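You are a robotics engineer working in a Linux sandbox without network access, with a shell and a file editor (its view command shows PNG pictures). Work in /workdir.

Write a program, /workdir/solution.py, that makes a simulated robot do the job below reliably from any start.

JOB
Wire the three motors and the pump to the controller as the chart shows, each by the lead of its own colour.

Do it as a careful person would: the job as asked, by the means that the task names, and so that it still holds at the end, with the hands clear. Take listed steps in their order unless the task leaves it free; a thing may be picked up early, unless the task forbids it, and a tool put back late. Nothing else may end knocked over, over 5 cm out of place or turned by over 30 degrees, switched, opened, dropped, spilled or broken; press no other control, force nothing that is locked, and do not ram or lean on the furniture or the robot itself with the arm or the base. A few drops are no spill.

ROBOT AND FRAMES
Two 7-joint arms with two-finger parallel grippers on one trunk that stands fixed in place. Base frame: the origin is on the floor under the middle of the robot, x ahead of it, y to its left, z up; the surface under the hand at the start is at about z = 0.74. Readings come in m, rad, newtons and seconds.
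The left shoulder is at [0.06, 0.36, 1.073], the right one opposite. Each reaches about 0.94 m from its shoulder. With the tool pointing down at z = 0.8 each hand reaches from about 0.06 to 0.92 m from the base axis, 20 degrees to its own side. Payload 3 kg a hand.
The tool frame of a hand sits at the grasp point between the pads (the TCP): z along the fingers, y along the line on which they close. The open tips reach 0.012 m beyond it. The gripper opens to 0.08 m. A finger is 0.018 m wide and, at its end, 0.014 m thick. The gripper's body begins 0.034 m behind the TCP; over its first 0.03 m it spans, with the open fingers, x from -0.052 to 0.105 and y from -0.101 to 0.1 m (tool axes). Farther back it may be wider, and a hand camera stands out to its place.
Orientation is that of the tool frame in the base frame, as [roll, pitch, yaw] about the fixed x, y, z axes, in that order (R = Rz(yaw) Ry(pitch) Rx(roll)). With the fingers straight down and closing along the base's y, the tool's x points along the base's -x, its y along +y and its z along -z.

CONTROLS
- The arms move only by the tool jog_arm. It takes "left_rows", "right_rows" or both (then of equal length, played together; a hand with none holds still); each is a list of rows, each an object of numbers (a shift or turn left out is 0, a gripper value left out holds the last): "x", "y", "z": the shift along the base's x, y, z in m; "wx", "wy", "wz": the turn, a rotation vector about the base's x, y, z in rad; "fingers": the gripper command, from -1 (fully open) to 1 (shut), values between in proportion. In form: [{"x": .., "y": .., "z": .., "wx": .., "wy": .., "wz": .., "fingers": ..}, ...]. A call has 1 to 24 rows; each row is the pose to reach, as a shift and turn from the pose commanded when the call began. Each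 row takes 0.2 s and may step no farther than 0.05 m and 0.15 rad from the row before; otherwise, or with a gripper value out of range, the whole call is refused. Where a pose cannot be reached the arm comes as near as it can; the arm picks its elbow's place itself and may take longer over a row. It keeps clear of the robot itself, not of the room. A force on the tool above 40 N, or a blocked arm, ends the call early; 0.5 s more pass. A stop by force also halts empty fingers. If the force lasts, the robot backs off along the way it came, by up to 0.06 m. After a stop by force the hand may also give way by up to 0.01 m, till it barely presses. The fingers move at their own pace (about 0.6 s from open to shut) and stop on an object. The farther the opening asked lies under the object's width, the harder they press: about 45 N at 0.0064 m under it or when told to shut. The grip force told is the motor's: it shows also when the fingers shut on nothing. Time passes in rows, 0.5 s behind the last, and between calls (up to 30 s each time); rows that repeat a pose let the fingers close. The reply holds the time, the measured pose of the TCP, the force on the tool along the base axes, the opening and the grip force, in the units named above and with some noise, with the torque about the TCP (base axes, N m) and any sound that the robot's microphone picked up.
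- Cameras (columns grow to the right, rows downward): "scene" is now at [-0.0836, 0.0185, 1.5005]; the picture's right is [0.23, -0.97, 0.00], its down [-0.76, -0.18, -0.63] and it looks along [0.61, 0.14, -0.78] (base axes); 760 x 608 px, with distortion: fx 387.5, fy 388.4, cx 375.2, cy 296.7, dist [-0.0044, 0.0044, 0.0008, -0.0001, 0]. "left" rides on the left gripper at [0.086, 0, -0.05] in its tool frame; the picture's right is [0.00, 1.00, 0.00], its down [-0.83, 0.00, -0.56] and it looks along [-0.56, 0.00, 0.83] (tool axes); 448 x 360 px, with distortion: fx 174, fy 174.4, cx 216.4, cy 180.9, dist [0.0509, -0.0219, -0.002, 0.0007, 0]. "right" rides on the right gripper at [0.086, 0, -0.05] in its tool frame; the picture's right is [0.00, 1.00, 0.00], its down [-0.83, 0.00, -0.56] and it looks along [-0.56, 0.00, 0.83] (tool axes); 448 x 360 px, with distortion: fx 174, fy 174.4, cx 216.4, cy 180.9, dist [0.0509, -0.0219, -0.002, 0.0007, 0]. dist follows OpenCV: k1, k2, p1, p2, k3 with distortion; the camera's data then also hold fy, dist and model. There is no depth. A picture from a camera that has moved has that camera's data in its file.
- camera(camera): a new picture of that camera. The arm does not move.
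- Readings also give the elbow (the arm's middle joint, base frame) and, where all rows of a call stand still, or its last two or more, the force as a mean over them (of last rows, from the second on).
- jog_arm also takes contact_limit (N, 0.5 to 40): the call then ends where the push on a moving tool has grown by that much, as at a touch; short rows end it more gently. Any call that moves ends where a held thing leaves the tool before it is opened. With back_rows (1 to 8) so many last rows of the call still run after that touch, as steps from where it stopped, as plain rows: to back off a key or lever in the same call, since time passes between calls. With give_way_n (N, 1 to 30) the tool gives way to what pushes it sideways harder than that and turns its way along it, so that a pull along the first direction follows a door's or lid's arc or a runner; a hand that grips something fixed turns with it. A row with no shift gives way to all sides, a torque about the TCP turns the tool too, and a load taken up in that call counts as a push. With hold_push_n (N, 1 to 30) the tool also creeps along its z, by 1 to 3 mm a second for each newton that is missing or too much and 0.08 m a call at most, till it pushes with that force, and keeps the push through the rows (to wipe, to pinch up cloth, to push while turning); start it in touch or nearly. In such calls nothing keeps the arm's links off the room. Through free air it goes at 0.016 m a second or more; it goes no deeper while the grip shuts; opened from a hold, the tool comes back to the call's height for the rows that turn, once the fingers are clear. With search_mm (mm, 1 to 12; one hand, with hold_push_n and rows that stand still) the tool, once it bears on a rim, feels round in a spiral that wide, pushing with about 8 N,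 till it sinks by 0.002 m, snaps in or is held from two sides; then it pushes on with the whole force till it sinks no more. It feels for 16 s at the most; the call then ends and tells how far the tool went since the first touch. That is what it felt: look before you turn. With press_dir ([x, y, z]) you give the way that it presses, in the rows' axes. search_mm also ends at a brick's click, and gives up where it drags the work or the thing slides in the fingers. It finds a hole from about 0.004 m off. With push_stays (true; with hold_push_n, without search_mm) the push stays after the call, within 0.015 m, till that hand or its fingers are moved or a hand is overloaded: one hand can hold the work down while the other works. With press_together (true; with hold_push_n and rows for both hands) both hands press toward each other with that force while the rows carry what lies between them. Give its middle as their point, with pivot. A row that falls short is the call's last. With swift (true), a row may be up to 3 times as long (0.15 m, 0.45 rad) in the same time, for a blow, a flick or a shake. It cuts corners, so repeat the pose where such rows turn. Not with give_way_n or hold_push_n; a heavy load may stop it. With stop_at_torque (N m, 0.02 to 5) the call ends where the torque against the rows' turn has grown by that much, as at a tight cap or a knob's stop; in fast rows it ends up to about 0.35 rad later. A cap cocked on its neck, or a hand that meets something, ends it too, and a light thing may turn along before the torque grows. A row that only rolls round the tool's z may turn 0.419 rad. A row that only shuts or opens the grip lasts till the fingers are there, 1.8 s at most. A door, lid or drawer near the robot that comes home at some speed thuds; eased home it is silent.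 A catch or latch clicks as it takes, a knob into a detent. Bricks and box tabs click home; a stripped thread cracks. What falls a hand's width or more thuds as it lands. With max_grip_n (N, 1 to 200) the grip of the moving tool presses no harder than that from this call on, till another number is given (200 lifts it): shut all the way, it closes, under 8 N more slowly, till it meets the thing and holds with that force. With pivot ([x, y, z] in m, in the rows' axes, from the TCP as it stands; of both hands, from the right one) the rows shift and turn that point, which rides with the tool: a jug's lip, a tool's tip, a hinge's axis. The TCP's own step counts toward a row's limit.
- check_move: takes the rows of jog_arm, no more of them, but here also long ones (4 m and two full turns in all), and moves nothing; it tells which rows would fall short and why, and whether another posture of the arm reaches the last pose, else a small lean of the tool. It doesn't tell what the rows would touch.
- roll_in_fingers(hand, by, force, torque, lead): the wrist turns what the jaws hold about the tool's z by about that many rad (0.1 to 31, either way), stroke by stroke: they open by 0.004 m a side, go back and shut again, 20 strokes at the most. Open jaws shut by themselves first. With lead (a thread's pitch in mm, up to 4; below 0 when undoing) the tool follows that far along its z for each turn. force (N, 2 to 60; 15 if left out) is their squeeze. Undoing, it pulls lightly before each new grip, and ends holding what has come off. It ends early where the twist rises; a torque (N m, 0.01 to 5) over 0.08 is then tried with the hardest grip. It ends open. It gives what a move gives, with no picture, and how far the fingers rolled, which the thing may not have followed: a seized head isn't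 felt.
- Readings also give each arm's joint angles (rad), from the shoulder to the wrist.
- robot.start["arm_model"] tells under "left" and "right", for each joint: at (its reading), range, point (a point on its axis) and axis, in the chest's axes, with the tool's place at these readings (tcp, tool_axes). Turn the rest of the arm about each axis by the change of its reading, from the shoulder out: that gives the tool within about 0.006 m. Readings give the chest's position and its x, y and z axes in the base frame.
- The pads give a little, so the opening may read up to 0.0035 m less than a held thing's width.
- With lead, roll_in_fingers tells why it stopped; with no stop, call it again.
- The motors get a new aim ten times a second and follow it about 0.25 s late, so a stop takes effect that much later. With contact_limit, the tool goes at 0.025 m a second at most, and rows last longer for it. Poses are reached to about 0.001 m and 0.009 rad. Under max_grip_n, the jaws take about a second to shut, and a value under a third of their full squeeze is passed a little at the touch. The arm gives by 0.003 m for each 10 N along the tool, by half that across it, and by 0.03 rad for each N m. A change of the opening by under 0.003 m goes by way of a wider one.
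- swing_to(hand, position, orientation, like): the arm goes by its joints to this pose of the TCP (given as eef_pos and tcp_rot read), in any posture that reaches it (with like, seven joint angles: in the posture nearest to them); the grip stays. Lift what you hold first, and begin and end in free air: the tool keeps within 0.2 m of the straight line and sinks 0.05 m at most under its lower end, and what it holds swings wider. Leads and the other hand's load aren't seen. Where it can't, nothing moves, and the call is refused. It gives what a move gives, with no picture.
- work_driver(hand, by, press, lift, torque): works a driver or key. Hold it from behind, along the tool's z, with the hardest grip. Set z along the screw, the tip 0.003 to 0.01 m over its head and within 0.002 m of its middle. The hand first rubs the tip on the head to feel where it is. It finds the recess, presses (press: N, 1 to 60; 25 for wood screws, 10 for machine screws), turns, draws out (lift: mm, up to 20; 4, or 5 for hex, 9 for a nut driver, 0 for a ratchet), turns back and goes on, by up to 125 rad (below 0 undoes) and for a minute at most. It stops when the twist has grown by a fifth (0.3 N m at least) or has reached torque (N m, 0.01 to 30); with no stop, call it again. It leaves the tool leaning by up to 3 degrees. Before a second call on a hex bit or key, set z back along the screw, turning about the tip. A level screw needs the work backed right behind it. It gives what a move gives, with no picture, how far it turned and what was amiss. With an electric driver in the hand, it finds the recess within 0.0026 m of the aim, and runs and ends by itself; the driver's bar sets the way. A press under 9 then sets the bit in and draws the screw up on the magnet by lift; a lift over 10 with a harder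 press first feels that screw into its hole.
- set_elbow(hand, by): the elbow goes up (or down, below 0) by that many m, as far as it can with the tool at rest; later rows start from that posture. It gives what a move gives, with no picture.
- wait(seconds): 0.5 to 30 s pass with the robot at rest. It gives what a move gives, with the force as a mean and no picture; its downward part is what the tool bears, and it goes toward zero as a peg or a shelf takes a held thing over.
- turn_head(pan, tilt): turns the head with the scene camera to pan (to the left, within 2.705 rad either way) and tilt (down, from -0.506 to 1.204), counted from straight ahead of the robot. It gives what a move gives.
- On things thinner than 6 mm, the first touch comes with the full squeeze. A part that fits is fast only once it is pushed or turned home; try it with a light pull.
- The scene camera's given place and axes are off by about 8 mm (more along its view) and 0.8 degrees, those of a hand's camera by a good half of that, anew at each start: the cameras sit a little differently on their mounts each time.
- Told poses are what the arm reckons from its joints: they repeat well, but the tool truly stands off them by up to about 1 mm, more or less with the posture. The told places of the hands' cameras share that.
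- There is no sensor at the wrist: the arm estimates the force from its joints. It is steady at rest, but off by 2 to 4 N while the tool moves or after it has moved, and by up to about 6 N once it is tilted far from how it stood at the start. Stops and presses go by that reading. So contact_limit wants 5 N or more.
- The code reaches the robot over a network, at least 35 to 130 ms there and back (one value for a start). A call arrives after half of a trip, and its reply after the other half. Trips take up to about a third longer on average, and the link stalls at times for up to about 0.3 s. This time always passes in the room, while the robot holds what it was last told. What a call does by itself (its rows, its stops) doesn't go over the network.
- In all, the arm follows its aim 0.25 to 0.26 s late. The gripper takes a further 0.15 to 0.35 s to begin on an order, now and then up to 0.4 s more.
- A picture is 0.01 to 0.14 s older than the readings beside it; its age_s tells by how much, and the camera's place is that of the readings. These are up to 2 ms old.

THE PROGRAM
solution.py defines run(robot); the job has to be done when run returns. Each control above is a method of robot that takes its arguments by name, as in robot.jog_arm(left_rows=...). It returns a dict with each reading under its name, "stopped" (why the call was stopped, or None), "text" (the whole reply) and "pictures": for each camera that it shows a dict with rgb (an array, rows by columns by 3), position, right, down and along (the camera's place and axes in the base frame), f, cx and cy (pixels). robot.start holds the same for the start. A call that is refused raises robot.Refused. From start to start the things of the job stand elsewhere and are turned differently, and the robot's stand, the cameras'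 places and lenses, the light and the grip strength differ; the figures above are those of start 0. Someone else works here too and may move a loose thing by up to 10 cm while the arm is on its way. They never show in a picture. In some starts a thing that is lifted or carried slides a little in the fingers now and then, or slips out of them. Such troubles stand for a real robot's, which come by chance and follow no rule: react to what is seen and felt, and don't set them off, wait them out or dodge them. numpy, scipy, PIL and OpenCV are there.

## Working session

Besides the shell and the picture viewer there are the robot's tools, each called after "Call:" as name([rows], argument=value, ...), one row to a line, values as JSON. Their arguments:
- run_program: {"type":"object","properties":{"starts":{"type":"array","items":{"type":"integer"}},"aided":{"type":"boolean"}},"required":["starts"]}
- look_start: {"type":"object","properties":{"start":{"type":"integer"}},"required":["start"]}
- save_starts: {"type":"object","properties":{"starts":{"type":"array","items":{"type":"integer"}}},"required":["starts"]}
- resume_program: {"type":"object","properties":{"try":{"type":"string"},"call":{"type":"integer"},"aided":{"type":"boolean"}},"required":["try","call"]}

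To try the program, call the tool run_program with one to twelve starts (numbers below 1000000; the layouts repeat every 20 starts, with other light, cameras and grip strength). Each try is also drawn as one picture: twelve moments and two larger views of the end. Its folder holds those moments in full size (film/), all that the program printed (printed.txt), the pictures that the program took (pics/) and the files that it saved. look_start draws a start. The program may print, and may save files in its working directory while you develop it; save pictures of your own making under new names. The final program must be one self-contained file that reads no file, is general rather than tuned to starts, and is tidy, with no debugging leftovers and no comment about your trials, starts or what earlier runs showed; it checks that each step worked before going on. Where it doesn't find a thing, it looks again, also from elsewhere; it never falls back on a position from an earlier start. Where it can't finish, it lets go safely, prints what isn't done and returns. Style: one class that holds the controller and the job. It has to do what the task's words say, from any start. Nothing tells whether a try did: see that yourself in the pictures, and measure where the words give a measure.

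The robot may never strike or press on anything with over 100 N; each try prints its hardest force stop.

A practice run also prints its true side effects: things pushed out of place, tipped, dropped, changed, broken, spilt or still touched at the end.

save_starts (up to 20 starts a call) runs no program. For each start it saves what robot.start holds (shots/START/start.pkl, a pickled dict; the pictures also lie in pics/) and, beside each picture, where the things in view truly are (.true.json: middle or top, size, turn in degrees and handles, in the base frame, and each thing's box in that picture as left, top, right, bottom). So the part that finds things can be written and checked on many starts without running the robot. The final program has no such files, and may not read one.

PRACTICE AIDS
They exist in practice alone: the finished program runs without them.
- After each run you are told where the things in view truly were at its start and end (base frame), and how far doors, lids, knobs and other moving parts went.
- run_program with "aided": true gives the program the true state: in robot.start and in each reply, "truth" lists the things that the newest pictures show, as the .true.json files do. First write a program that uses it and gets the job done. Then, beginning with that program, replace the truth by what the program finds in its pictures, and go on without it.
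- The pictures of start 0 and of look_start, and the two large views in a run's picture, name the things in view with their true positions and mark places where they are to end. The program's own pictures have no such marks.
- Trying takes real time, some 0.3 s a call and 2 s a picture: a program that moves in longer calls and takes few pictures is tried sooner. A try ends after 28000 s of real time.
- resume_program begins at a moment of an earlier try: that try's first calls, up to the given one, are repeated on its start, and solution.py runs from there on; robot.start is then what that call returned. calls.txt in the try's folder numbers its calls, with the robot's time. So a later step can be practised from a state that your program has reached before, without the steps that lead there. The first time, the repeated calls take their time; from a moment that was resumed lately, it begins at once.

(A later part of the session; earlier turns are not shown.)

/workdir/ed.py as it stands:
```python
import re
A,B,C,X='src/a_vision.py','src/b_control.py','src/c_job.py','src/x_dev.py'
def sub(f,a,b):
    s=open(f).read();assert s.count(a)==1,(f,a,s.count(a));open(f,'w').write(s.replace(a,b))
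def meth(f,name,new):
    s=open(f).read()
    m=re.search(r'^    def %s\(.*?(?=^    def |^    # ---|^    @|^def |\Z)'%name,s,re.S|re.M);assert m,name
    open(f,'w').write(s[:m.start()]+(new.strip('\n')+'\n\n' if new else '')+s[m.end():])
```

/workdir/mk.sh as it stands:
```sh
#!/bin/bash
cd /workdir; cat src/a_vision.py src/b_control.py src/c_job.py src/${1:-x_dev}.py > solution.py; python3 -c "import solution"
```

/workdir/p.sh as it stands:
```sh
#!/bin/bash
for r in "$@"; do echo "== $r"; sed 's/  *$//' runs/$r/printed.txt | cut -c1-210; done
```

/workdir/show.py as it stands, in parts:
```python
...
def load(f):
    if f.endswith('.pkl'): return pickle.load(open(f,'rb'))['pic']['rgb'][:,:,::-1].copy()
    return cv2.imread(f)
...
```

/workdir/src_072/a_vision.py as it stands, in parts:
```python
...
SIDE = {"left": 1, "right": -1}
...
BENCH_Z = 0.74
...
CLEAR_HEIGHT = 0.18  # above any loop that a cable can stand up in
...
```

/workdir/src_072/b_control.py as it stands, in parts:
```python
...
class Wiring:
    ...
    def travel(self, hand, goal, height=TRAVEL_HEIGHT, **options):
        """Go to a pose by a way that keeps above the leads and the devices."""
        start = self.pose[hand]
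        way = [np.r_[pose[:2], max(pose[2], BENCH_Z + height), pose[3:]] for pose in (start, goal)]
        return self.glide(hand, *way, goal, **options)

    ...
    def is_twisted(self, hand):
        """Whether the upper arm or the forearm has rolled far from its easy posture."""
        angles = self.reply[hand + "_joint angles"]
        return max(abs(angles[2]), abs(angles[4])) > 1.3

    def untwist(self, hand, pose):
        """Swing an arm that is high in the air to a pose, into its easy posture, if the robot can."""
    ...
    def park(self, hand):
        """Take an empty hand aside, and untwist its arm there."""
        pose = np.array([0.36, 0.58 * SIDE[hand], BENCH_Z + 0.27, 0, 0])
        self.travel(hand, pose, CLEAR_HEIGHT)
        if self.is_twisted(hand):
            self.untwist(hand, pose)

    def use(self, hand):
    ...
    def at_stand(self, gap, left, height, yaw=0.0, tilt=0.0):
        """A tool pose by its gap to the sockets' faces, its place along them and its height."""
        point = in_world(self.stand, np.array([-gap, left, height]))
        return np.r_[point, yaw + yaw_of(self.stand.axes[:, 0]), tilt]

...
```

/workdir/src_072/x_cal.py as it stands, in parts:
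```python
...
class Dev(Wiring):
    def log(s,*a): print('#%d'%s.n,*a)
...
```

```bash
cd /workdir && sed -n 361,703p src/c_job.py; cat src/z_run.py
```

```text
    def spin_between(self, grasp, helper, pose):
        """Spin the plug that the helping hand holds at a pose until the grasp closes on its width."""
        spin = 0.0
        while spin < 3 and self.holds_rolled(grasp) and not self.is_empty(helper):
            by_flats = self.opening(grasp.hand) < grasp.grip.widths[0]
            spin = min(spin + (np.pi / 2 if by_flats else 0.4), 3)
            self.grip(grasp.hand, 0.034)
            self.jog(helper, [pose] * 12, spin=spin)
            self.grip(grasp.hand, 0)
        self.jog(helper, [pose], 0.034, spin=spin)

    def turn_over(self, grasp, socket):
        """Hold a rolled plug up to the other hand, which takes it by the nose and turns it right.

        Each hand turns before it tilts and comes back the same way, so that its wrist does not flip over.
        """
        hand, helper = grasp.hand, other_hand(grasp.hand)
        place = (socket.centre + self.mate(socket).centre) * [0.5, 0.25, 0.5] - 0.13 * self.inward + 0.09 * UP
        slope, yaw = 0.7, SIDE[helper] * np.pi / 2
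        level = np.r_[place, yaw, grasp.grip.tilt]
        if not self.travel(hand, np.r_[place, self.pose[hand][3:]], contact_limit=7):
            return
        if self.glide(hand, level, np.r_[place, yaw, grasp.grip.tilt + slope]) and self.holds_rolled(grasp):
            meant = carried(self.home(hand, socket), tool_frame(grasp.seat), ORIGIN)
            plug = carried(self.held_plug(grasp, meant), ORIGIN, self.tool(hand))
            taking = np.r_[plug.centre + (NOSE[:, 0].mean() + 0.011) * plug.axes[:, 0], -yaw, np.pi / 2 - slope]
            ready = shifted(taking, -0.03 * tool_axes(taking)[:, 2])
            approach = [np.r_[ready[:3] + 0.08 * heading(yaw), -yaw, tilt] for tilt in (0.2, ready[4])]
            if self.glide(helper, *approach, ready, opening=0.034) and self.move(helper, taking, contact_limit=8):
                self.grip(helper, 0)
                self.spin_between(grasp, helper, taking)
                self.jog(helper, [ready] * 22)
            self.move(helper, *approach[::-1])
            self.park(helper)
        self.move(hand, level, np.r_[place, grasp.seat[3:]])

    def feel_home(self, hand, search_mm):
        """Feel for the socket's mouth with the held plug, and push on until it sinks no more."""
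        self.jog(hand, [self.pose[hand]] * 9, hold_push_n=20, search_mm=search_mm, press_dir=self.inward.tolist())

    def push_on(self, hand, setback):
        """Take a plug that is half in farther back, so that the fingers clear the socket, and push again."""
        self.grip(hand, NARROW_GRIP.opening)
        self.move(hand, shifted(self.pose[hand], -setback * self.inward), speed=0.02)
        self.grip(hand, 0)
        if not self.is_empty(hand):
            self.feel_home(hand, search_mm=2)

    def push_home(self, hand, seat):
        """Push the held plug into the socket before it; true if it snapped in, else it is drawn back."""
        before = shifted(seat, -0.017 * self.inward)
        latched = self.latched
        if self.glide(hand, shifted(before, 0.025 * UP), before, speed=0.07):
            self.move(hand, shifted(seat, 0.002 * self.inward), speed=0.01, contact_limit=10)
            if not self.is_empty(hand):
                self.feel_home(hand, search_mm=5)
        missing = (seat[:3] - self.tool(hand).centre) @ self.inward
        if self.latched <= latched and missing < 0.005 and not self.is_empty(hand):
            self.push_on(hand, max(missing, 0) + 0.003)
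        if self.latched > latched:
            return True
        self.move(hand, shifted(self.pose[hand], -0.017 * self.inward), speed=0.04)
        return False

    def lay_before(self, grasp, socket):
        """Lay the held plug down in front of its socket, pointing at it."""
        spot = self.landing(socket, 0.14 if self.mate(socket).filled else 0.1)
        pose = shifted(grasp.seat, spot - self.home(grasp.hand, socket).centre)
        pose = within_reach(grasp.hand, pose)
        self.lay_down(grasp, pose, 0.075, socket)

    def connect(self, grasp, socket):
        """Take the held plug to its socket and push it home, or else put it down again."""
        hand = grasp.hand
        waiting = shifted(grasp.seat, self.stand.axes @ [-0.065, 0.035 * SIDE[hand], 0.025])
        if self.holds_rolled(grasp) and grasp.grip.turn == 0:
            self.turn_over(grasp, socket)
        for _ in range(2):
            arrived = self.travel(hand, waiting, 0.075, speed=0.12)
            seat = self.true_seat(grasp, socket) if arrived and self.holds(grasp) else None
            if seat is None:
                break
            if self.push_home(hand, seat):
                socket.pushed = socket.filled = True
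                self.trouble[socket.colour] = 0
                self.let_go(hand, self.grip_at(socket).opening)
                return
        self.lay_before(grasp, socket)

    def lift_loop(self, plug, grasp, socket):
        """Lift a half-wired lead's loop clear of the bench's corner, where it could catch."""
        top = bend_of(plug) + 0.05 * heading(plug.yaw) + 0.27 * UP
        if self.near_corner(plug, 0.05) and np.linalg.norm(top - self.mate(socket).centre) < LEAD_LENGTH - 0.05:
            self.move(grasp.hand, within_reach(grasp.hand, np.r_[top, grasp.pose[3:]]),
                      shifted(grasp.seat, 0.16 * UP - 0.1 * self.inward), speed=0.1)

    def press_home(self):
        """Feel for each plug that stands proud or does not look seated, and press it in again if it is there.

        While fewer plugs were heard to latch than are seen, the others are pressed as well.
        """
        def seated():
            return sum(socket.filled for socket in self.sockets)

        for socket in sorted((socket for socket in self.sockets if socket.pushed), key=attrgetter("cover")):
            doubtful = socket.proud or socket.cover < COVER_HOME or self.latched < seated()
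            grasp = doubtful and self.close_on_seated(socket, socket)
            socket.proud = False
            if grasp:
                self.feel_home(grasp.hand, search_mm=2)
                self.let_go(grasp.hand, grasp.grip.opening)
                socket.filled = True
        self.latched = seated()

    def begin_again(self, socket):
        """Take a lead's one seated plug over to its other socket, which draws out and untwists the loose end."""
        for goal in (self.mate(socket), socket):
            grasp = self.close_on_seated(socket, goal)
            if grasp:
                break
        else:
            return False
        self.move(grasp.hand, shifted(grasp.pose, -0.015 * self.inward), contact_limit=30)
        self.glide(grasp.hand, shifted(grasp.pose, -0.015 * self.inward),
                   shifted(grasp.pose, 0.025 * UP - 0.02 * self.inward),
                   shifted(grasp.pose, 0.05 * UP - 0.06 * self.inward), speed=0.07)
        socket.pushed = socket.filled = False
        if self.may_lift(socket.colour):
            self.lay_out(grasp, goal)
        self.connect(grasp, goal)
        return True

    def pull_out(self, colour, reach):
        """Draw a loose plug to open ground by the cable within so much of it; true if that was done."""
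        pulls = [Record(plug=plug, run=run, cost=3 * apart(run, plug) + self.clutter(run, 0.015, 0.025))
                 for plug in self.plugs if plug.colour == colour
                 for run in cable_runs(plug.view, colour, self.grid) if apart(run, plug) < reach]
        for pull in sorted(pulls, key=attrgetter("cost")):
            grasp = self.best_grasp(pull.run, CABLE_GRIPS, self.obstacles(pull.run))
            if grasp and grasp.cost < 3:
                break
        else:
            return False
        if not self.close_on(pull.run, grasp):
            return False
        goal = shifted(grasp.pose, self.landing(pull.plug, 0.14) - pull.plug.centre + 0.01 * UP)
        self.travel(grasp.hand, within_reach(grasp.hand, goal), 0.035, contact_limit=5)
        self.let_go(grasp.hand, grasp.grip.opening)
        return True

    # ------------------------------------------------------------ the job

    def pairings(self, colour):
        """A lead's loose plugs with the sockets that leave its cable untwisted, the device's end first.

        A plug that was laid down for a socket stays meant for it.
        """
        plugs = [plug for plug in self.plugs if plug.colour == colour]
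        sockets = self.open_sockets(colour)
        if len(plugs) == 2:
            left = np.cross(UP, plugs[0].axes[:, 0] + plugs[1].axes[:, 0])
            plugs.sort(key=lambda plug: plug.centre @ left)
            if any(socket.laid and apart(socket.laid, other) < min(apart(socket.laid, plug), 0.03)
                   for socket, plug, other in zip(sockets, plugs, plugs[::-1])):
                plugs.reverse()
        pairs = list(zip(plugs, sockets) if len(plugs) == 2 else itertools.product(plugs, sockets))
        return sorted(pairs, key=lambda pair: -apart(pair[1], self.stand))

    def near_corner(self, plug, margin=0.0):
        """Whether the lead's loop lies far out in front of an end of the stand."""
        gap, left, _ = np.abs(in_frame(self.stand, bend_of(plug)))
        return gap > 0.24 - margin and left > 0.27 - margin

    def lies_awry(self, plug, socket):
        """Whether carrying this plug straight to its socket could swing the lead astray or hook it round another."""
        if self.mate(socket).filled:
            return False
        ends = [other for other in self.plugs if other.colour == plug.colour]
        gaps = [-in_frame(self.stand, end.centre)[0] for end in ends if end is not plug]
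        doubles_back = in_frame(plug, socket.centre)[0] < 0
        return (self.near_corner(plug) or min(gaps, default=0) < 0.11
                or any(np.linalg.norm(bend_of(end) - socket.centre) > 0.37 for end in ends)
                or (doubles_back and any(self.crosses(other, plug.colour) for other in self.leads_with(0))))

    def crosses(self, upper, lower):
        """How often the lead of one colour passes over another; while both lie loose, earlier sightings count."""
        remembered = (upper, lower) in self.overlaps and {upper, lower} <= set(self.leads_with(2))
        return max(sum((crossing.upper, crossing.lower) == (upper, lower) for crossing in self.crossings), remembered)

    def anchors(self, colour):
        """The filled sockets of the half-wired leads that a loose lead was seen to lie over."""
        return [socket for socket in self.sockets if (colour, socket.colour) in self.overlaps
                and socket.filled and not self.mate(socket).filled and len(self.open_sockets(colour)) == 2]

    def are_woven(self, one, other):
        return self.crosses(one, other) > 0 and self.crosses(other, one) > 0

    def lies_under(self, colour, other):
        """Whether a lead passes under another, and at least as often as over it."""
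        return self.crosses(other, colour) >= max(self.crosses(colour, other), 1)

    def leads_with(self, loose_plugs):
        return [colour for colour in COLOURS if len(self.open_sockets(colour)) == loose_plugs]

    def may_lift(self, colour):
        """Whether a lead can be lifted whole without knotting round a wired lead or carrying off a loose one."""
        risky = self.leads_with(0) + [other for other in self.leads_with(2) if self.lies_under(colour, other)]
        return self.lifts_left[colour] > 0 and not any(self.are_woven(colour, other) for other in risky)

    def harm(self, first, later):
        """The trouble to be expected from wiring one lead before another.

        Its loop may fall on the other's plugs or where that is woven with a third lead, and
        it may have to be drawn out from under the other.
        """
        a, b = (socket.centre - 0.05 * self.inward for socket in self.sockets if socket.colour == first)
        bend = Record(centre=(a + b) / 2 - 0.18 * self.inward)
        loop = np.vstack([np.linspace(a, bend.centre, 30), np.linspace(b, bend.centre, 30)])
        covered = sum(np.exp(-(np.linalg.norm((loop - plug.centre)[:, :2], axis=1).min() / 0.05) ** 2)
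                      for plug in self.plugs if plug.colour == later)
        covered += sum(2 * (apart(crossing, bend) < LEAD_LENGTH / 2) for crossing in self.crossings
                       if crossing.lower == later and crossing.upper != first and self.are_woven(later, crossing.upper))
        lifted = any(self.lies_awry(*pair) for pair in self.pairings(first)[:1])
        return (covered + self.crosses(later, first) * (2.0 if self.are_woven(first, later) else 0.4)
                + lifted * (2.8 if self.lies_under(first, later) else 0.3))

    def next_lead(self):
        """The lead to work on: one that is begun, or else the first in the order that does the least harm."""
        def total_harm(order):
            return sum(harms[first, later] + 2 * (j - i) * self.are_woven(first, later)
                       for (i, first), (j, later) in itertools.combinations(enumerate(order), 2))

        colours = [colour for colour in COLOURS if self.open_sockets(colour)]
        harms = {pair: self.harm(*pair) for pair in itertools.permutations(colours, 2)}
        order = min(itertools.permutations(colours), key=total_harm)
        return min(order, key=lambda colour: (self.steps[colour] // STEPS_PER_TURN,
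                                              not (self.anchors(colour) and self.may_lift(colour)),
                                              len(self.open_sockets(colour)), colour != self.current))

    def next_step(self, colour):
        """The best step with a lead, if any: to wire one of its plugs (with a target) or to set it aside."""
        steps = []
        for rank, (plug, socket) in enumerate(self.pairings(colour)):
            for target, bias in ((socket, 5 * rank), (None, 5 * rank + 3)):
                grasp = self.plan_grasp(plug, target)
                if grasp:
                    steps.append(Record(plug=plug, socket=socket, target=target, grasp=grasp, cost=grasp.cost + bias))
        for step in sorted(steps, key=attrgetter("cost")):
            if step.target or self.free_spot(step.plug, step.socket, step.grasp) is not None:
                return step
        return None

    def carry_out(self, step, grasp):
        """Wire a grasped plug, or put it down better if it is not held well enough for that."""
        plug, socket = step.plug, step.socket
        self.draw_out(plug, grasp)
        if not step.target or not (self.holds(grasp) or self.holds_rolled(grasp)):
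            self.set_aside(plug, socket, grasp)
        elif self.true_seat(grasp, socket) is not None:
            if self.mate(socket).filled:
                self.lift_loop(plug, grasp, socket)
            elif (self.lies_awry(plug, socket) or self.anchors(plug.colour)) and self.may_lift(plug.colour):
                self.lay_out(grasp, socket)
            self.connect(grasp, socket)
        else:
            self.set_aside(plug, socket, grasp)
            plug.centre = np.r_[self.pose[grasp.hand][:2], plug.centre[2]]
            self.note_miss(plug, 1, lambda grip: grip.tilt == grasp.grip.tilt)
            self.note_miss(plug, 5, partial(leans_badly, self.held_pitch))

    def rescue(self, colour, step):
        """Take stronger measures if a lead has no good step or makes no headway; true if any was taken."""
        wired = [socket for socket in self.sockets if socket.colour == colour and socket.filled]
        stuck, stubborn = not step or step.cost > 10, wired and self.trouble[colour] > PATIENCE
        if stuck and not stubborn and self.pull_out(colour, 0.1 if wired else LEAD_LENGTH):
            return True
        return wired and (stuck or stubborn) and self.begin_again(wired[0])

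    def advance(self, colour):
        """Take the next step with a lead."""
        step = self.next_step(colour)
        self.current = colour
        self.steps[colour] += 1
        self.trouble[colour] += 1
        if self.rescue(colour, step):
            self.misses = []
            return
        grasp = step and self.aim(step.plug, step.target, step.grasp)
        if step and step.plug.confirmed and (not grasp or grasp.cost > step.grasp.cost + 2):
            step = self.next_step(colour)
            grasp = step and self.aim(step.plug, step.target, step.grasp)
        if grasp and self.close_on(step.plug, grasp, any_roll=True):
            self.carry_out(step, grasp)

    def free_hand(self):
        """Put down whatever the working hand still holds."""
        hand = self.active
        self.settle()
        self.adopt_measured(hand)
        if self.reply[hand + "_finger_force"] > 5:
            gap = -in_frame(self.stand, self.pose[hand][:3])[0]
            self.move(hand, shifted(self.pose[hand], min(gap - 0.12, 0) * self.inward), contact_limit=25)
            self.move(hand, np.r_[self.pose[hand][:2], BENCH_Z + 0.015, self.pose[hand][3:]], contact_limit=6)
            self.let_go(hand, 0.034)

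    def check_sockets(self):
        """Look at the sockets and press in what needs it; do so again if that may not have settled it."""
        for _ in range(3):
            self.popped = False
            self.inspect_sockets()
            if not self.open_sockets():
                self.gauge_plugs()
            flush = not any(socket.proud for socket in self.sockets)
            self.press_home()
            if flush and not self.popped:
                break

    def work(self):
        """Take a step with the lead whose turn it is, and check the sockets if there is reason to."""
        self.survey_plugs()
        self.overlaps |= {(crossing.upper, crossing.lower) for crossing in self.crossings}
        self.advance(self.next_lead())
        if self.popped or self.steps[self.current] % STEPS_PER_INSPECTION == 0 or not self.open_sockets():
            self.check_sockets()

    def wire(self):
        """Work until every lead is wired or given up."""
        for _ in range(len(COLOURS) * MOST_STEPS):
            try:
                self.work()
            except self.robot.Refused:
                self.free_hand()
            if all(self.steps[socket.colour] >= MOST_STEPS for socket in self.open_sockets()):
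                break

    def run(self):
        if self.survey_stand():
            self.wire()
            for socket in self.open_sockets():
                print(f"Not done: a {socket.colour} socket has no plug in it.")
        else:
            print("Not done: the sockets could not be found.")
        self.park(self.active)


def run(robot):
    Wiring(robot).run()
```

```bash
cd /workdir && ./l.sh 072_start354 95 345 | cut -c1-170 | grep -v "^$" | head -90; cat src/x_dev.py
```

```text
#104   push [0.6 0.8 -4.9] f0.50[1.2 0.3 -3.0 10] q -2.1 -1.5
#114 S b(84,-125)84 b(40,-128)86 r(197,129)-86 r(153,133)-86 y(166,42)-96 y(122,37)-96
#119    ~ None ['SHORT row 4 (row 4: joint 1 at its end (1 is at the shoulder); short by 0.011 m and 0.0 rad)'] (164,47,83)
#123  grasp y R t180 ti-0.30 c0.8 (166,48) FAILED -1.0
#129 S b(84,-124)84 b(41,-128)82 r(196,130)-86 r(153,134)-86 y(165,42)-98 y(122,37)-96
#142  grasp y R t180 ti-0.30 c3.8 (166,49) 17.3
#146  layout (190,-26)
#147    ~ the held thing left the tool; the commanded pose is now the  ['heard: thud'] (169,39,179)
#150  lay (106,-179)
#161 S b(41,-128)82 b(84,-124)84 r(197,130)-84 r(156,133)-86 y(158,29)-90 y(122,37)-96
#172  grasp y R t90 ti0.00 fl11 op38 c2.0 (159,29) 22.8
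#175  lay (203,37)
#187 S b(40,-128)82 b(84,-124)84 r(197,130)-84 r(155,133)-90 y(202,38)-104 y(122,37)-96
#200  grasp y R t180 ti-0.30 c0.8 (202,44) 17.3
#203  layout (190,-26)
#207    ~ None ['SHORT row 9 (row 9: joint 1 at its end (1 is at the shoulder); short by 0.011 m and 0.0 rad)'] (189,-26,546)
#213   push [-0.3 -0.9 -0.2] f0.90[0.4 -0.4 -0.2 8] q -2.0 -1.8
#223 S b(41,-128)82 b(85,-124)84 r(188,118)-78 r(162,121)-88 y(113,28)38
#233  grasp y R t0 ti0.18 c0.0 (118,26) 17.0
#242    ~ None ['SHORT row 5 (row 5: joint 1 at its end (1 is at the shoulder); short by 0.003 m and 0.0 rad)'] (34,52,80)
#243   push FAILED [-35.6 -2.4 25.1] f0.75[-1.4 0.3 -0.8 -5] q -1.7 -1.6
#248    ~ None ['SHORT row 6 (row 6: joint 1, 2 at its end (1 is at the shoulder); short by 0.013 m and 0.0 rad)'] (34,53,79)
#249   push FAILED [-35.5 -0.9 24.7] f0.61[-1.1 0.3 -0.8 -4] q -1.6 -1.7
#249  lay (165,54)
#261 S b(41,-128)82 b(84,-124)84 r(188,118)-78 r(162,121)-86 y(154,57)52
#268  grasp y R t0 ti0.18 c3.0 (158,53) 17.0
#278    ~ None ['SHORT row 1 (row 1: joint 1, 2 at its end (1 is at the shoulder); short by 0.003 m and 0.0 rad)'] (34,54,55)
#279    ~ None ['SHORT row 1, 2, 3, 4, 5, 6, 7, 8, 9 (row 1: joint 1, 2 at its end (1 is at the shoulder); short by 0.0 m and 0.0 
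#280   push FAILED [-32.4 -0.5 0.1] f0.58[0.4 0.2 -0.7 -3] q -1.7 -1.7
#286    ~ None ['SHORT row 3 (row 3: joint 1, 2 at its end (1 is at the shoulder); short by 0.004 m and 0.0 rad)'] (32,52,56)
#287    ~ None ['SHORT row 1, 2, 3, 4, 5, 6, 7, 8, 9 (row 1: joint 1, 2 at its end (1 is at the shoulder); short by 0.0 m and 0.0 
#288   push FAILED [-31.0 -1.3 0.7] f0.54[0.8 0.3 -0.8 -3] q -1.7 -1.8
#288  lay (145,-6)
#306 I g1.47 y1.37 . g1.27 . . . . latched 3
#312 S b(85,-125)82 b(41,-128)82 r(188,118)-78 r(161,121)-88 y(131,-1)36
#323  grasp y R t0 ti0.18 c0.0 (136,-3) 17.3
#334    ~ it sank and bears again, or is held from two sides; the comm ['SHORT row 9 (row 9: joint 1, 2 at its end (1 is at the sh
#334   push [-0.3 0.7 -2.1] f0.54[-0.5 0.5 -1.2 4] q -1.8 -1.7
#342 S b(85,-124)82 b(41,-128)82 r(188,118)-78 r(162,121)-90


import pickle,time
class Dev(Wiring):
    def log(s,*a): print('#%d'%s.n,*a)
    def __init__(s,robot):
        s.n=0;s.truth=None;s.quiet=False;s.marks=[];s.info='';s.q=np.zeros(2)
        class P:
            def __getattr__(_,k):
                f=getattr(robot,k)
                if not callable(f) or k=='Refused': return f
                def g(**kw):
                    try: r=f(**kw)
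                    except robot.Refused as e: s.log('   ~ REFUSED',k,str(e)[:200]);raise
                    s.n+=1
                    if r.get('truth'): s.truth=r['truth']
                    hs=[l[:150] if l.startswith('heard') else 'SHORT '+l.split('can: ')[-1][:110] for l in r['text'].splitlines() if l.startswith('heard') or 'short' in l]
                    st=str(r['stopped']).split('): ',1)[-1][:60]
                    if st.startswith('the force on the tool changed'): st='touch'
                    if k=='swing_to': s.log('   ~ SWING',np.round(s.reply[kw['hand']+'_joint angles'],1),np.round(r[kw['hand']+'_joint angles'],1))
                    if (r['stopped'] or hs) and not (s.quiet and st[:20] in 'touch|None|it sank and bears again' and hs in ([],['heard: snap'])): s.log('   ~',st,hs or '',s.rel(np.array(r[s.active+'_eef_pos']),3) if s.stand and s.active+'_eef_pos' in r else '')
                    return r
                return g
        super().__init__(P())
    def rel(s,p,n=2): return '('+','.join('%.0f'%x for x in (in_frame(s.stand,p[:3])*[-1e3,1e3,1e3])[:n])+')'
    def ps(s,p): return '%s%s%.0f'%(p.colour[0],s.rel(p.centre),np.degrees(p.yaw))+('/%.2f'%p.score if p.score<1.15 else '')
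    def true(s,c,p):
        T=[t for t in s.truth or [] if t['name']==c+' plug']
        return min(T,key=lambda t:np.linalg.norm(t['centre']-p)) if T else None
    def survey_stand(s):
        ok=super().survey_stand()
        if ok: s.log('stand',s.stand.centre,np.degrees(yaw_of(s.stand.axes[:,0])).round(2),'L-R',(np.mean([k.places['left']-k.places['right'] for k in s.sockets[2:6]],0)*1e3).round(1))
        return ok
    def survey_plugs(s):
        n=s.n;super().survey_plugs();s.marks.append(n);s.log('S',' '.join(map(s.ps,sorted(s.plugs,key=lambda p:p.colour))),'' if len(s.plugs)==len(s.open_sockets()) else 'MISSING')
    def inspect_sockets(s):
        super().inspect_sockets();s.log('I',' '.join(k.colour[0]+'%.2f'%k.cover if k.pushed else '.' for k in s.sockets),'latched',s.latched)

    def gauge_plugs(s):
        global fit_seated_plug
        f=fit_seated_plug;o=[]
        def g(*a):
            p=f(*a);o.append('%s%.1f/%.1f'%(p.colour[0],in_frame(s.stand,p.centre)[0]*1e3+12,p.fit));return p
        fit_seated_plug=g
        try: super().gauge_plugs();r=[k for k in s.sockets if k.proud]
        finally: fit_seated_plug=f
        s.log('G',*o,'PROUD '+''.join(k.colour[0] for k in r) if r else '');return r
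    def close_on(s,p,g,**kw):
        s.shut=-1;ok=super().close_on(p,g,**kw);k=g.grip
        s.log(' grasp %s %s t%.0f%s ti%.2f%s%s c%.1f%s'%(p.colour[0],g.hand[0].upper(),np.degrees(k.turn),' s%.2f'%k.skew if k.skew else '',k.tilt,' fl%.0f'%(k.floor*1e3) if k.floor>.003 else '',' op%.0f'%(k.opening*1e3) if k.opening!=.034 else '',getattr(g,'cost',0),' e%.0f'%((g.entry-g.pose)[:3]@heading(g.pose[3])*1e3) if g.entry is not g.pose else ''),s.rel(g.pose),'%.1f'%(s.opening(g.hand)*1e3) if ok else 'FAILED %.1f'%s.shut);return ok
    def grip(s,hand,opening,**k):
        r=super().grip(hand,opening,**k)
        if opening==0: s.shut=s.opening(hand)*1e3
        return r
    def aim(s,plug,*a):
        g=super().aim(plug,*a)
        if not g: s.log(' AIM','no grasp' if plug.confirmed else 'not seen',s.ps(plug))
        return g
    def lay_down(s,grasp,pose,*a):
        s.log(' lay',s.rel(pose));s.quiet=True;super().lay_down(grasp,pose,*a);s.quiet=False
    def lay_out(s,grasp,socket):
        s.log(' layout',s.rel(s.landing(s.mate(socket),.17)),'UNHOOK'*len(s.anchors(socket.colour)));return super().lay_out(grasp,socket)
    def turn_over(s,g,k):
        super().turn_over(g,k);s.log(' TURN','%.1f'%(s.opening(g.hand)*1e3),s.info)

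    def begin_again(s,socket):
        s.log(' UNPLUG',socket.colour);return super().begin_again(socket)
    def pull_out(s,c,*a):
        s.log(' PULL',c);r=super().pull_out(c,*a);s.log(' PULL',r,s.rel(s.pose[s.active]));return r
    def may_lift(s,c):
        r=super().may_lift(c)
        if not r: s.log(' NOLIFT',s.lifts_left[c])
        return r
    def desc(s,p): return '[%.1f %.1f %.1f %.0f]'%(*in_frame(s.meant,p.centre)*1e3,np.degrees(pitch_between(s.meant,p)))
    def held_plug(s,g,guess):
        hand=g.hand;s.meant=guess;p=super().held_plug(g,guess);m=carried(s.meant,ORIGIN,s.tool(hand));t=s.true(p.colour,m.centre)
        s.info='f%.2f%s%s'%(p.fit,' SNAG' if p.snagged else '',s.desc(p))+(' T[%.1f %.1f %.1f %d]'%(*in_frame(m,np.array(t['centre']))*1e3,90-t.get('tilt',0)) if t else '');return p
    def true_seat(s,g,socket):
        s.meant=carried(s.home(g.hand,socket),tool_frame(g.seat),ORIGIN);r=super().true_seat(g,socket)
        if r is None: s.log('  UNSOUND',s.info,s.rel(s.pose[g.hand],3))
        return r

    def push_home(s,hand,seat,*a):
        s.quiet=True;ok=super().push_home(hand,seat,*a);s.quiet=False;q=s.reply[hand+'_joint angles'];s.log('  push' if ok else '  push FAILED','[%.1f %.1f %.1f]'%tuple((s.tool(hand).centre-seat[:3])*1e3),s.info,'q %.1f %.1f'%(q[2],q[4]));return ok
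    def push_on(s,hand,d):
        s.log('  REGRIP %.1f'%(d*1e3));super().push_on(hand,d)
    def run(s):
        try: super().run()
        finally:
            for k in s.sockets: vars(k).pop('grasp',0)
            pickle.dump(dict(marks=s.marks,mount=s.mount,camera=s.camera,balance=s.balance,stand=s.stand,sockets=s.sockets),open('data.pkl','wb'))
            s.log('end');print(' '*2500)


def run(robot):
    np.set_printoptions(precision=3,suppress=True,linewidth=200)
    Dev(robot).run()
```

```bash
cd /workdir && grep -nE "SWING|REFUSED" runs/072_start354/printed.txt | cut -c1-260; cat l.sh; grep -c SWING runs/072_start*/printed.txt; grep -E "push" runs/072_start354/printed.txt | cut -c1-120; sed -n 213,245p runs/072_start354/calls.txt | cut -c1-200
```

```text
1:#17    ~ SWING [-2.7  0.9  2.1  2.6 -0.8  1.2  0. ] [-0.2 -0.5 -0.5  2.7 -0.3  0.9 -0.4]
#!/bin/bash
./p.sh $1 | awk -F'[# ]' -v a=$2 -v b=$3 '$2>=a && $2<=b' | cut -c1-${4:-130}
runs/072_start340/printed.txt:0
runs/072_start347/printed.txt:1
runs/072_start348/printed.txt:1
runs/072_start350/printed.txt:1
runs/072_start351/printed.txt:1
runs/072_start354/printed.txt:1
runs/072_start355/printed.txt:1
runs/072_start359/printed.txt:1
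runs/072_start360/printed.txt:0
runs/072_start370/printed.txt:0
runs/072_start371/printed.txt:4
runs/072_start375/printed.txt:1
#75   push [0.7 0.4 -0.1] f0.71[0.6 0.5 -0.9 0] q -2.2 -1.2
#104   push [0.6 0.8 -4.9] f0.50[1.2 0.3 -3.0 10] q -2.1 -1.5
#213   push [-0.3 -0.9 -0.2] f0.90[0.4 -0.4 -0.2 8] q -2.0 -1.8
#243   push FAILED [-35.6 -2.4 25.1] f0.75[-1.4 0.3 -0.8 -5] q -1.7 -1.6
#249   push FAILED [-35.5 -0.9 24.7] f0.61[-1.1 0.3 -0.8 -4] q -1.6 -1.7
#280   push FAILED [-32.4 -0.5 0.1] f0.58[0.4 0.2 -0.7 -3] q -1.7 -1.7
#288   push FAILED [-31.0 -1.3 0.7] f0.54[0.8 0.3 -0.8 -3] q -1.7 -1.8
#334   push [-0.3 0.7 -2.1] f0.54[-0.5 0.5 -1.2 4] q -1.8 -1.7
#378   push [0.2 0.0 0.1] f0.75[-1.9 -0.3 0.2 -1] q -0.5 0.7
#407   push [-0.2 -0.1 0.4] f0.78[-0.9 -0.1 0.4 -1] q -0.2 0.1
#455   push [-0.9 0.4 -0.9] f0.90[0.9 0.2 -0.7 1] q 0.1 -0.5
#484   push [0.6 0.2 -0.3] f0.64[1.3 0.4 -0.1 -1] q -0.2 0.1
213 387.7 s jog_arm
214 389.0 s jog_arm
215 390.4 s jog_arm
216 391.5 s wait
217 396.5 s jog_arm
218 398.9 s jog_arm
219 403.8 s jog_arm
220 404.9 s wait
221 405.7 s jog_arm
222 406.8 s wait
223 406.9 s camera
224 411.8 s jog_arm
225 412.9 s wait
226 418.0 s jog_arm
227 419.1 s wait
228 419.9 s jog_arm
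229 421.0 s wait
230 421.1 s camera
231 422.8 s jog_arm
232 424.8 s jog_arm
233 426.0 s jog_arm
234 428.3 s jog_arm
235 429.4 s wait
236 430.2 s jog_arm
237 430.3 s camera
238 432.6 s jog_arm
239 433.7 s wait
240 434.4 s jog_arm
241 434.6 s camera
242 436.4 s jog_arm
243 437.6 s jog_arm
244 439.0 s jog_arm
245 440.1 s wait
```

```bash
cd /workdir && for d in runs/07[12]_start* runs/063_start*; do echo "${d#runs/} $(grep -E ' push' $d/printed.txt | sed 's/.* q //' | awk '{a=($1<0?-$1:$1);b=($2<0?-$2:$2); if(a>1.3||b>1.3) printf "(%s,%s) ",$1,$2}') SHORT $(grep -c SHORT $d/printed.txt) SW $(grep -c SWING $d/printed.txt)"; done; cat res.py; ls runs/072_start354/pics | head -5; cat runs/072_start354/pics/$(ls runs/072_start354/pics | grep json | head -1)
```

```text
071_start260  SHORT 1 SW 2
071_start270 (-2.3,-1.1)  SHORT 0 SW 1
071_start280 (-2.4,-0.9) (-2.0,-1.6)  SHORT 0 SW 1
071_start290 (-2.3,-1.0)  SHORT 0 SW 3
071_start291 (-1.9,-1.6) (-2.4,-1.1) (2.1,1.3) (2.9,-0.9)  SHORT 4 SW 1
071_start294  SHORT 0 SW 2
071_start295 (-2.1,-1.4)  SHORT 0 SW 2
071_start299  SHORT 0 SW 2
071_start308 (-2.2,-1.2) (-2.4,-1.0) (-2.2,-1.3)  SHORT 0 SW 2
071_start311 (-2.4,-1.1) (2.1,1.2) (0.6,-1.6)  SHORT 1 SW 0
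071_start315 (-2.1,-1.3) (0.6,-1.4)  SHORT 2 SW 2
071_start331 (-2.4,-1.1) (2.1,1.3) (2.5,1.0) (2.2,1.1) (-2.0,-1.8)  SHORT 0 SW 0
072_start340 (-2.4,-1.1) (-2.0,-1.5)  SHORT 0 SW 0
072_start347 (-2.3,-0.9)  SHORT 2 SW 1
072_start348 (-2.4,-1.0)  SHORT 0 SW 1
072_start350 (-2.3,-1.1)  SHORT 0 SW 1
072_start351 (-2.2,-1.4) (-2.4,-1.1) (2.1,1.3) (2.5,0.9) (2.2,1.1)  SHORT 0 SW 1
072_start354 (-2.2,-1.2) (-2.1,-1.5) (-2.0,-1.8) (-1.7,-1.6) (-1.6,-1.7) (-1.7,-1.7) (-1.7,-1.8) (-1.8,-1.7)  SHORT 9 SW 1
072_start355 (-2.1,-1.3) (-1.9,-1.8) (-2.2,-1.2)  SHORT 0 SW 1
072_start359 (0.8,-1.5) (2.2,1.0)  SHORT 0 SW 1
072_start360 (-2.4,-1.0) (-2.2,-1.2)  SHORT 0 SW 0
072_start370  SHORT 0 SW 0
072_start371 (2.0,1.4) (2.5,0.9) (2.5,0.7) (0.1,-1.4)  SHORT 0 SW 4
072_start375 (-2.1,-1.3) (-2.3,-1.2) (-2.1,-1.5)  SHORT 0 SW 1
063_start200 (-2.4,-1.1) (-2.0,-1.6) (-2.1,-1.1)  SHORT 0 SW 0
063_start207 (-2.3,-1.1)  SHORT 2 SW 1
063_start208 (-2.5,-1.0) (-2.2,-0.9) (-2.1,-1.5)  SHORT 0 SW 2
063_start210 (-2.3,-1.1)  SHORT 0 SW 1
063_start211 (-1.9,-1.6) (-2.4,-1.2) (-2.4,-1.2) (2.2,1.2) (-1.7,-1.8) (-1.7,-1.8)  SHORT 4 SW 0
063_start214  SHORT 0 SW 0
063_start215 (-2.1,-1.4) (0.8,-1.6) (2.0,1.4) (2.0,1.3)  SHORT 0 SW 2
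063_start219  SHORT 0 SW 2
063_start220  SHORT 0 SW 2
063_start228 (-2.2,-1.2) (-2.5,-1.0) (-2.2,-1.1)  SHORT 0 SW 1
063_start235 (-2.1,-1.4) (2.4,0.8)  SHORT 0 SW 2
063_start239  SHORT 0 SW 2
# res.py RUN filled(e.g. 00000001) active  < code : dev build that restores the measured stand, for resume_program
import sys,pickle,subprocess
run,filled,active=sys.argv[1:4]
D=open(f'runs/{run}/data.pkl','rb').read()
code=''.join('        '+l for l in sys.stdin)
s=open('src/x_dev.py').read()
s+='PAD=%d'%(2500*('wire()' in code))+f'''

def run(robot):
    np.set_printoptions(precision=3,suppress=True,linewidth=200)
    D=pickle.loads({D!r});robot.start['pictures']=dict.fromkeys(SIDE,dict(right=[1,0,0],down=[0,1,0],along=[0,0,1],position=[0,0,0]));w=Dev(robot);w.settle()
    for h in SIDE: w.camera[h]=D['camera'][h] if 'camera' in D else carried(camera_frame(w.take(w.robot.camera(camera=h))['pictures'][h]),w.tool(h),ORIGIN)
    w.mount,w.balance,w.stand,w.sockets=D['mount'],D['balance'],D['stand'],D['sockets'];w.set_stand();w.active={active!r}
    for k,f in zip(w.sockets,{filled!r}):
        k.filled=k.pushed=f=='1';k.cover=1;k.proud=False;k.laid=None
    w.set_latched({filled.count('1')})
    def tr(c,tag=''):
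        for t in w.robot.camera(camera=w.active).get('truth',[]):
            if t['name']==c+' plug' and t['centre'][2]<.78: w.log('T',tag,w.rel(np.array(t['centre']),3),{{k:v for k,v in t.items() if k in ('yaw','tilt','size')}})
    try:
{code}
    finally:
        for k in w.sockets: vars(k).pop('grasp',0)
        pickle.dump(dict(marks=w.marks,mount=w.mount,balance=w.balance,stand=w.stand,sockets=w.sockets),open('data.pkl','wb'))
        w.log('end');print(' '*PAD)
Dev.set_latched=lambda w,n:setattr(w,'sounds',['snap']*n) if hasattr(w,'sounds') else setattr(w,'latched',n)
'''
open('src/x_res.py','w').write(s);subprocess.run(['./mk.sh','x_res'])
000_left.json
000_left.png
000_right.json
000_right.png
000_scene.json
{"position": [0.4057, 0.1931, 1.0928], "right": [0.0002, 1.0, -0.001], "down": [0.8259, 0.0003, 0.5638], "along": [0.5638, -0.0009, -0.8259], "f": 174.0, "cx": 216.4, "cy": 180.9, "fy": 174.4, "dist": [0.0509, -0.0219, -0.002, 0.0007, 0], "model": "radial", "age_s": 0.031}
```

```bash
cd /workdir && ./l.sh 072_start347 100 160 170; ./l.sh 072_start371 190 345 150; ./l.sh 072_start360 160 280 150
```

```text
#102   push [-0.4 -1.0 1.0] f0.62[-1.3 -0.4 0.2 -1] q -0.6 0.6
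#107 S b(116,-54)54 b(80,-78)54 g(171,-156)72 g(212,-142)72 y(133,35)-76 y(91,47)-76
#117  grasp g R t0 ti0.05 fl5 c2.1 (172,-160) 17.3
#120  layout (190,-18)
#122    ~ None ['SHORT row 3 (row 3: joint 1, 7 at its end (1 is at the shoulder); short by 0.007 m and 0.105 rad)'] (187,-38,221)
#123    ~ None ['SHORT row 1 (row 1: joint 1, 7 at its end (1 is at the shoulder); short by 0.019 m and 0.07 rad)'] (187,-39,220)
#131   push [4.8 -1.5 -3.4] f0.81[3.8 -0.0 -4.2 -2] q -2.3 -0.9
#148 S b(115,-53)58 b(78,-78)50 g(171,-158)18 y(131,37)-76 y(89,49)-74/1.07
#155  grasp g R t0 ti0.05 fl5 c1.7 (176,-159) 17.5
#157   UNSOUND f0.63[10.6 0.4 -2.0 -0] (176,-159,72)
#157  lay (193,-111)
#199    ~ touch  (126,-114,18)
#200  grasp b L t0 ti0.18 op24 c0.8 (126,-115) 17.3
#204  layout (170,-54)
#217   push [1.6 0.2 -0.3] f0.81[2.2 -0.2 -2.9 -2] q 2.5 0.9
#226 S b(166,28)-58 y(106,105)-64 y(66,123)-62
#237  grasp b L t0 ti0.18 c0.0 (170,32) 17.3
#249   push [0.2 -0.2 -0.1] f0.76[0.3 -0.2 -0.6 -2] q 2.5 0.7
#253    ~ SWING [-2.6  1.   2.1  2.6 -0.9  1.2  0. ] [-0.3 -0.5 -0.4  2.7 -0.2  0.9 -0.5]
#256 S y(66,123)-64 y(106,105)-64
#265  grasp y L t90 ti0.00 fl11 op38 c2.0 (106,105) 23.0
#266  lay (190,67)
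#273 S y(188,67)-88 y(66,123)-64
#283  grasp y R t180 ti-0.30 c0.8 (187,74) 17.6
#285  layout (190,-26)
#286    ~ None ['heard: pop'] (189,-26,227)
#298   push [-0.2 -0.5 -2.1] f0.85[-0.2 -0.2 -1.7 5] q -0.2 -0.9
#327 I g1.28 y1.16 b1.35 g1.40 r1.17 . b0.00 r1.16 latched 6
#333  grasp b L t0 ti0.18 c0.0 (17,179) FAILED 0.0
#336 S b(67,160)28 y(157,-16)40
#342  grasp y L t0 ti0.05 fl5 c2.1 (160,-19) 17.3
#160  grasp y L t90 ti0.00 fl11 op38 c2.0 (77,50) 23.0
#161  lay (122,37)
#170 S b(136,-129)102 b(92,-121)102 r(239,163)-112 y(122,40)-84 y(35,62)-66
#182  grasp y R t180 ti-0.30 c0.9 (125,46) 17.3
#184  layout (190,54) UNHOOK
#185    ~ None ['heard: thud'] (189,54,226)
#187    ~ the held thing left the tool; the commanded pose is now the   (189,54,226)
#188  lay (86,-200)
#194 S b(136,-129)102 b(93,-121)102 r(240,162)-112 y(186,61)-110 y(36,61)-70
#202  grasp r L t0 ti0.18 c0.0 (238,167) 17.4
#213   push [0.1 0.4 0.8] f0.71[-0.8 0.2 0.8 0] q -2.2 -1.2
#221 S b(135,-130)102 b(92,-121)100 y(185,61)-108 y(34,61)-66
#233  grasp y R t180 ti-0.30 c0.8 (185,67) 17.4
#235  NOLIFT 2
#242   push [1.0 -0.3 -0.2] f0.94[0.6 -0.6 -0.7 -0] q 0.2 -0.6
#257 S b(136,-129)100 b(94,-121)102 y(35,63)-62
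#257  PULL yellow
#265  grasp y L t0 s0.70 ti0.25 op34 c1.5 (56,102) 3.2
#270  PULL True (141,122)
```

```bash
cd /workdir && python3 - <<'E'
from ed import *
sub(B,'''        pose = np.array([0.36, 0.58 * SIDE[hand], BENCH_Z + 0.27, 0, 0])
        self.travel(hand, pose, CLEAR_HEIGHT)
        if self.is_twisted(hand):
''','''        pose = np.array([0.36, 0.58 * SIDE[hand], BENCH_Z + 0.27, 0, 0])
        was_twisted = self.is_twisted(hand)
        self.travel(hand, pose, CLEAR_HEIGHT)
        if was_twisted or self.is_twisted(hand):
''')
E
python3 - <<'E'
import pickle,glob
import numpy as np
for f in sorted(glob.glob('/workdir/shots/*/start.pkl'))[:20]:
    s=pickle.load(open(f,'rb'));print(f.split('/')[-2],np.round(s['left_joint angles'],1),np.round(s['right_joint angles'],1))
E
python3 res.py 072_start354 11010000 right <<'E'
J=lambda t:w.log(t,np.round(w.reply['right_joint angles'],2))
robot.start['right_joint angles']=[0.538, -0.255, 0.168, 2.382, 0.047, 1.011, 0.679]
J('begin')
pose = np.array([0.36, -0.58, BENCH_Z + 0.27, 0, 0])
w.travel('right',pose,CLEAR_HEIGHT);J('parked')
w.untwist('right',pose);J('swung')
w.travel('right',w.at_stand(.11,0,.18,tilt=-.2));J('look')
w.travel('right',w.at_stand(.118,.026,.095,yaw=.66));J('aim')
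w.travel('right',w.at_stand(.06,.054,.09,tilt=.18));J('near seat')
E
```

```text
0 [ 0.1 -0.6  0.1  2.5  0.1  1.2  0.1] [ 0.5 -0.3  0.2  2.4  0.   1.   0.7]
1 [ 0.1  0.  -0.   2.1  0.   1.1  0.1] [0.2 0.  0.1 2.  0.  1.2 0.3]
10 [ 0.1 -0.2  0.1  2.1  0.   1.2  0.1] [ 0.1  0.1  0.1  2.1 -0.   1.   0.2]
11 [-0.1 -0.3  0.   2.4  0.   1.1 -0.1] [ 0.3  0.2  0.1  2.  -0.   1.   0.4]
12 [ 0.2  0.   0.1  2.  -0.   1.1  0.2] [ 0.2  0.   0.1  2.2 -0.   0.9  0.3]
13 [ 0.1 -0.3  0.1  2.2  0.   1.2  0.2] [ 0.2  0.1  0.1  1.9 -0.   1.1  0.3]
14 [ 0.3  0.2  0.1  1.9 -0.   1.   0.4] [ 0.2 -0.1  0.1  2.3  0.   0.9  0.3]
15 [-0.  -0.2  0.   2.4  0.   1.  -0. ] [ 0.3  0.1  0.1  2.  -0.   1.   0.4]
16 [ 0.3 -0.2  0.1  2.4  0.   0.9  0.4] [ 0.2 -0.1  0.1  2.4  0.   0.9  0.2]
17 [ 0.3  0.2  0.1  1.9 -0.   1.1  0.4] [ 0.2 -0.2  0.1  2.4  0.   0.9  0.3]
18 [ 0.2 -0.1  0.1  2.1  0.   1.2  0.3] [ 0.  -0.2  0.1  2.4  0.   1.   0.1]
19 [ 0.2 -0.2  0.1  2.5  0.   0.9  0.3] [ 0.2 -0.3  0.1  2.4  0.   1.   0.4]
2 [ 0.2 -0.3  0.1  2.4  0.   1.1  0.3] [ 0.2 -0.   0.1  2.1 -0.   1.   0.3]
3 [ 0.3 -0.2  0.1  2.2  0.   1.1  0.4] [ 0.2 -0.3  0.2  2.4  0.1  1.   0.3]
4 [-0.  -0.2  0.   2.3  0.   1.  -0. ] [ 0.3 -0.1  0.1  2.2  0.   1.   0.4]
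5 [ 0.  -0.3  0.   2.3  0.   1.2  0. ] [ 0.3  0.1  0.1  2.  -0.   1.   0.4]
6 [ 0.2 -0.3  0.1  2.2  0.   1.2  0.3] [ 0.3 -0.1  0.1  2.3  0.   0.9  0.4]
7 [0.1 0.1 0.  2.  0.  1.1 0.1] [ 0.2 -0.1  0.1  2.1  0.   1.2  0.3]
8 [-0.  -0.1  0.   2.3  0.   0.9 -0. ] [ 0.4  0.   0.1  1.9 -0.   1.2  0.5]
9 [ 0.  -0.2  0.1  2.3  0.   1.   0.1] [ 0.3 -0.1  0.1  2.2  0.   1.   0.3]
```

Call:
resume_program(try="072_start354", call=216)

```text
start 354: the program ran to its end; ended at 413 s after 10 calls; force stops 0; side effects: none; picture: runs/073_start354/film.png
truly, at the start (base frame, m): red lead middle [0.543, 0.232, 0.742]; red plug middle [0.532, 0.09, 0.747], turned -175.0 degrees; red plug middle [0.576, 0.093, 0.747], turned -175.0 degrees; blue lead middle [0.656, -0.308, 0.742]; blue plug middle [0.645, -0.165, 0.747], turned -4.0 degrees; blue plug middle [0.689, -0.168, 0.747], turned -4.0 degrees; yellow lead middle [0.618, 0.136, 0.742]; yellow plug middle [0.563, 0.002, 0.747], turned 173.0 degrees; yellow plug middle [0.607, -0.003, 0.747], turned 173.0 degrees; green lead middle [0.515, -0.334, 0.742]; green plug middle [0.514, -0.191, 0.747], turned -9.0 degrees; green plug middle [0.558, -0.197, 0.747], turned -9.0 degrees
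truly, at the end (base frame, m): red lead middle [0.541, 0.22, 0.742]; red plug middle [0.541, 0.078, 0.747], turned -169.0 degrees; red plug middle [0.568, 0.081, 0.747], turned -179.0 degrees; blue lead middle [0.656, -0.308, 0.742]; blue plug middle [0.645, -0.165, 0.747], turned -4.0 degrees; blue plug middle [0.689, -0.168, 0.747], turned -4.0 degrees; yellow lead middle [0.547, -0.157, 0.75]; yellow plug middle [0.718, -0.22, 0.785], turned -90.0 degrees; yellow plug middle [0.616, -0.012, 0.747], turned -51.0 degrees; green lead middle [0.596, -0.194, 0.756]; green plug middle [0.717, -0.058, 0.783], turned -90.0 degrees; green plug middle [0.718, -0.33, 0.785], turned -90.0 degrees; wiring chart middle [0.996, 0.053, 0.873], turned -106.0 degrees
#1 begin [ 2.31 -1.17 -1.97  1.9  -1.7   0.87 -1.97]
#3 parked [ 0.52 -0.98 -1.08  2.64 -0.88  1.27  0.05]
#4    ~ SWING [ 0.5 -1.  -1.1  2.6 -0.9  1.3  0.1] [ 0.1 -0.6 -0.7  2.7 -0.4  1.  -0.3]
#4 swung [ 0.07 -0.59 -0.7   2.69 -0.45  0.98 -0.28]
#5 look [ 0.65  0.56 -0.18  1.65  0.21  1.13  0.38]
#8 aim [ 0.63  0.63 -0.07  1.81  0.07  0.71 -0.14]
#10 near seat [ 0.78  0.77 -0.25  1.64  0.12  0.59  0.52]
#10 end
```

```bash
cd /workdir && ./mk.sh z_run && awk 'length>120{print FILENAME": "FNR": "length}' solution.py; python3 - <<'E'
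import ast,re,collections
src=open('/workdir/solution.py').read()
t=ast.parse(src)
words=collections.Counter(re.findall(r'[A-Za-z_][A-Za-z_0-9]*',src))
for n in ast.walk(t):
    if isinstance(n,(ast.FunctionDef,ast.ClassDef)) and words[n.name]<2: print('unused def',n.name)
    if isinstance(n,ast.FunctionDef):
        loads={x.id for x in ast.walk(n) if isinstance(x,ast.Name) and isinstance(x.ctx,ast.Load)}
        for a in n.args.args:
            if a.arg not in loads and a.arg!='self': print('unused arg',n.name,a.arg)
        for x in ast.walk(n):
            if isinstance(x,ast.Name) and isinstance(x.ctx,ast.Store) and x.id not in loads and x.id!='_': print('unused local',n.name,x.id)
for n in t.body:
    if isinstance(n,ast.Assign):
        for x in ast.walk(n.targets[0]):
            if isinstance(x,ast.Name) and words[x.id]<2: print('unused const',x.id)
    if isinstance(n,(ast.Import,ast.ImportFrom)):
        for a in n.names:
            if words[(a.asname or a.name).split('.')[0]]<2: print('unused import',a.name)
stores={x.attr for x in ast.walk(t) if isinstance(x,ast.Attribute) and isinstance(x.ctx,ast.Store)}
loads={x.attr for x in ast.walk(t) if isinstance(x,ast.Attribute) and isinstance(x.ctx,ast.Load)}
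print('attrs never read',stores-loads)
print([n.name for n in t.body if isinstance(n,ast.ClassDef)])
E
grep -nE "open\(|pickle|truth|print\(|trial|debug|TODO" solution.py; grep -n "#" solution.py | grep -v "\-\-\-\-"; rm -rf src_074; cp -r src src_074; md5sum solution.py
```

```text
unused def __init__
attrs never read set()
['Wiring']
1572:                print(f"Not done: a {socket.colour} socket has no plug in it.")
1574:            print("Not done: the sockets could not be found.")
31:# The parts, as boxes given by their lowest and highest corner.
47:CLEAR_HEIGHT = 0.18  # above any loop that a cable can stand up in
50:COVER_AJAR, COVER_HOME = 0.75, 1.1  # see mouth_cover
52:# Limits on the work with any one lead.
53:PATIENCE = 5  # fruitless steps before stronger measures are taken
54:STEPS_PER_TURN = 10  # steps before the other leads get their turn
487:# Points on the gripper's body, its camera and one finger, in the tool frame.
1210:        # The pads hide a little of the plug's width, which makes it seem farther off than it is.
e6d8caa4e00df9c631cbb4d34719b92c  solution.pygrep: warning: stray \ before -
grep: warning: stray \ before -
grep: warning: stray \ before -
```

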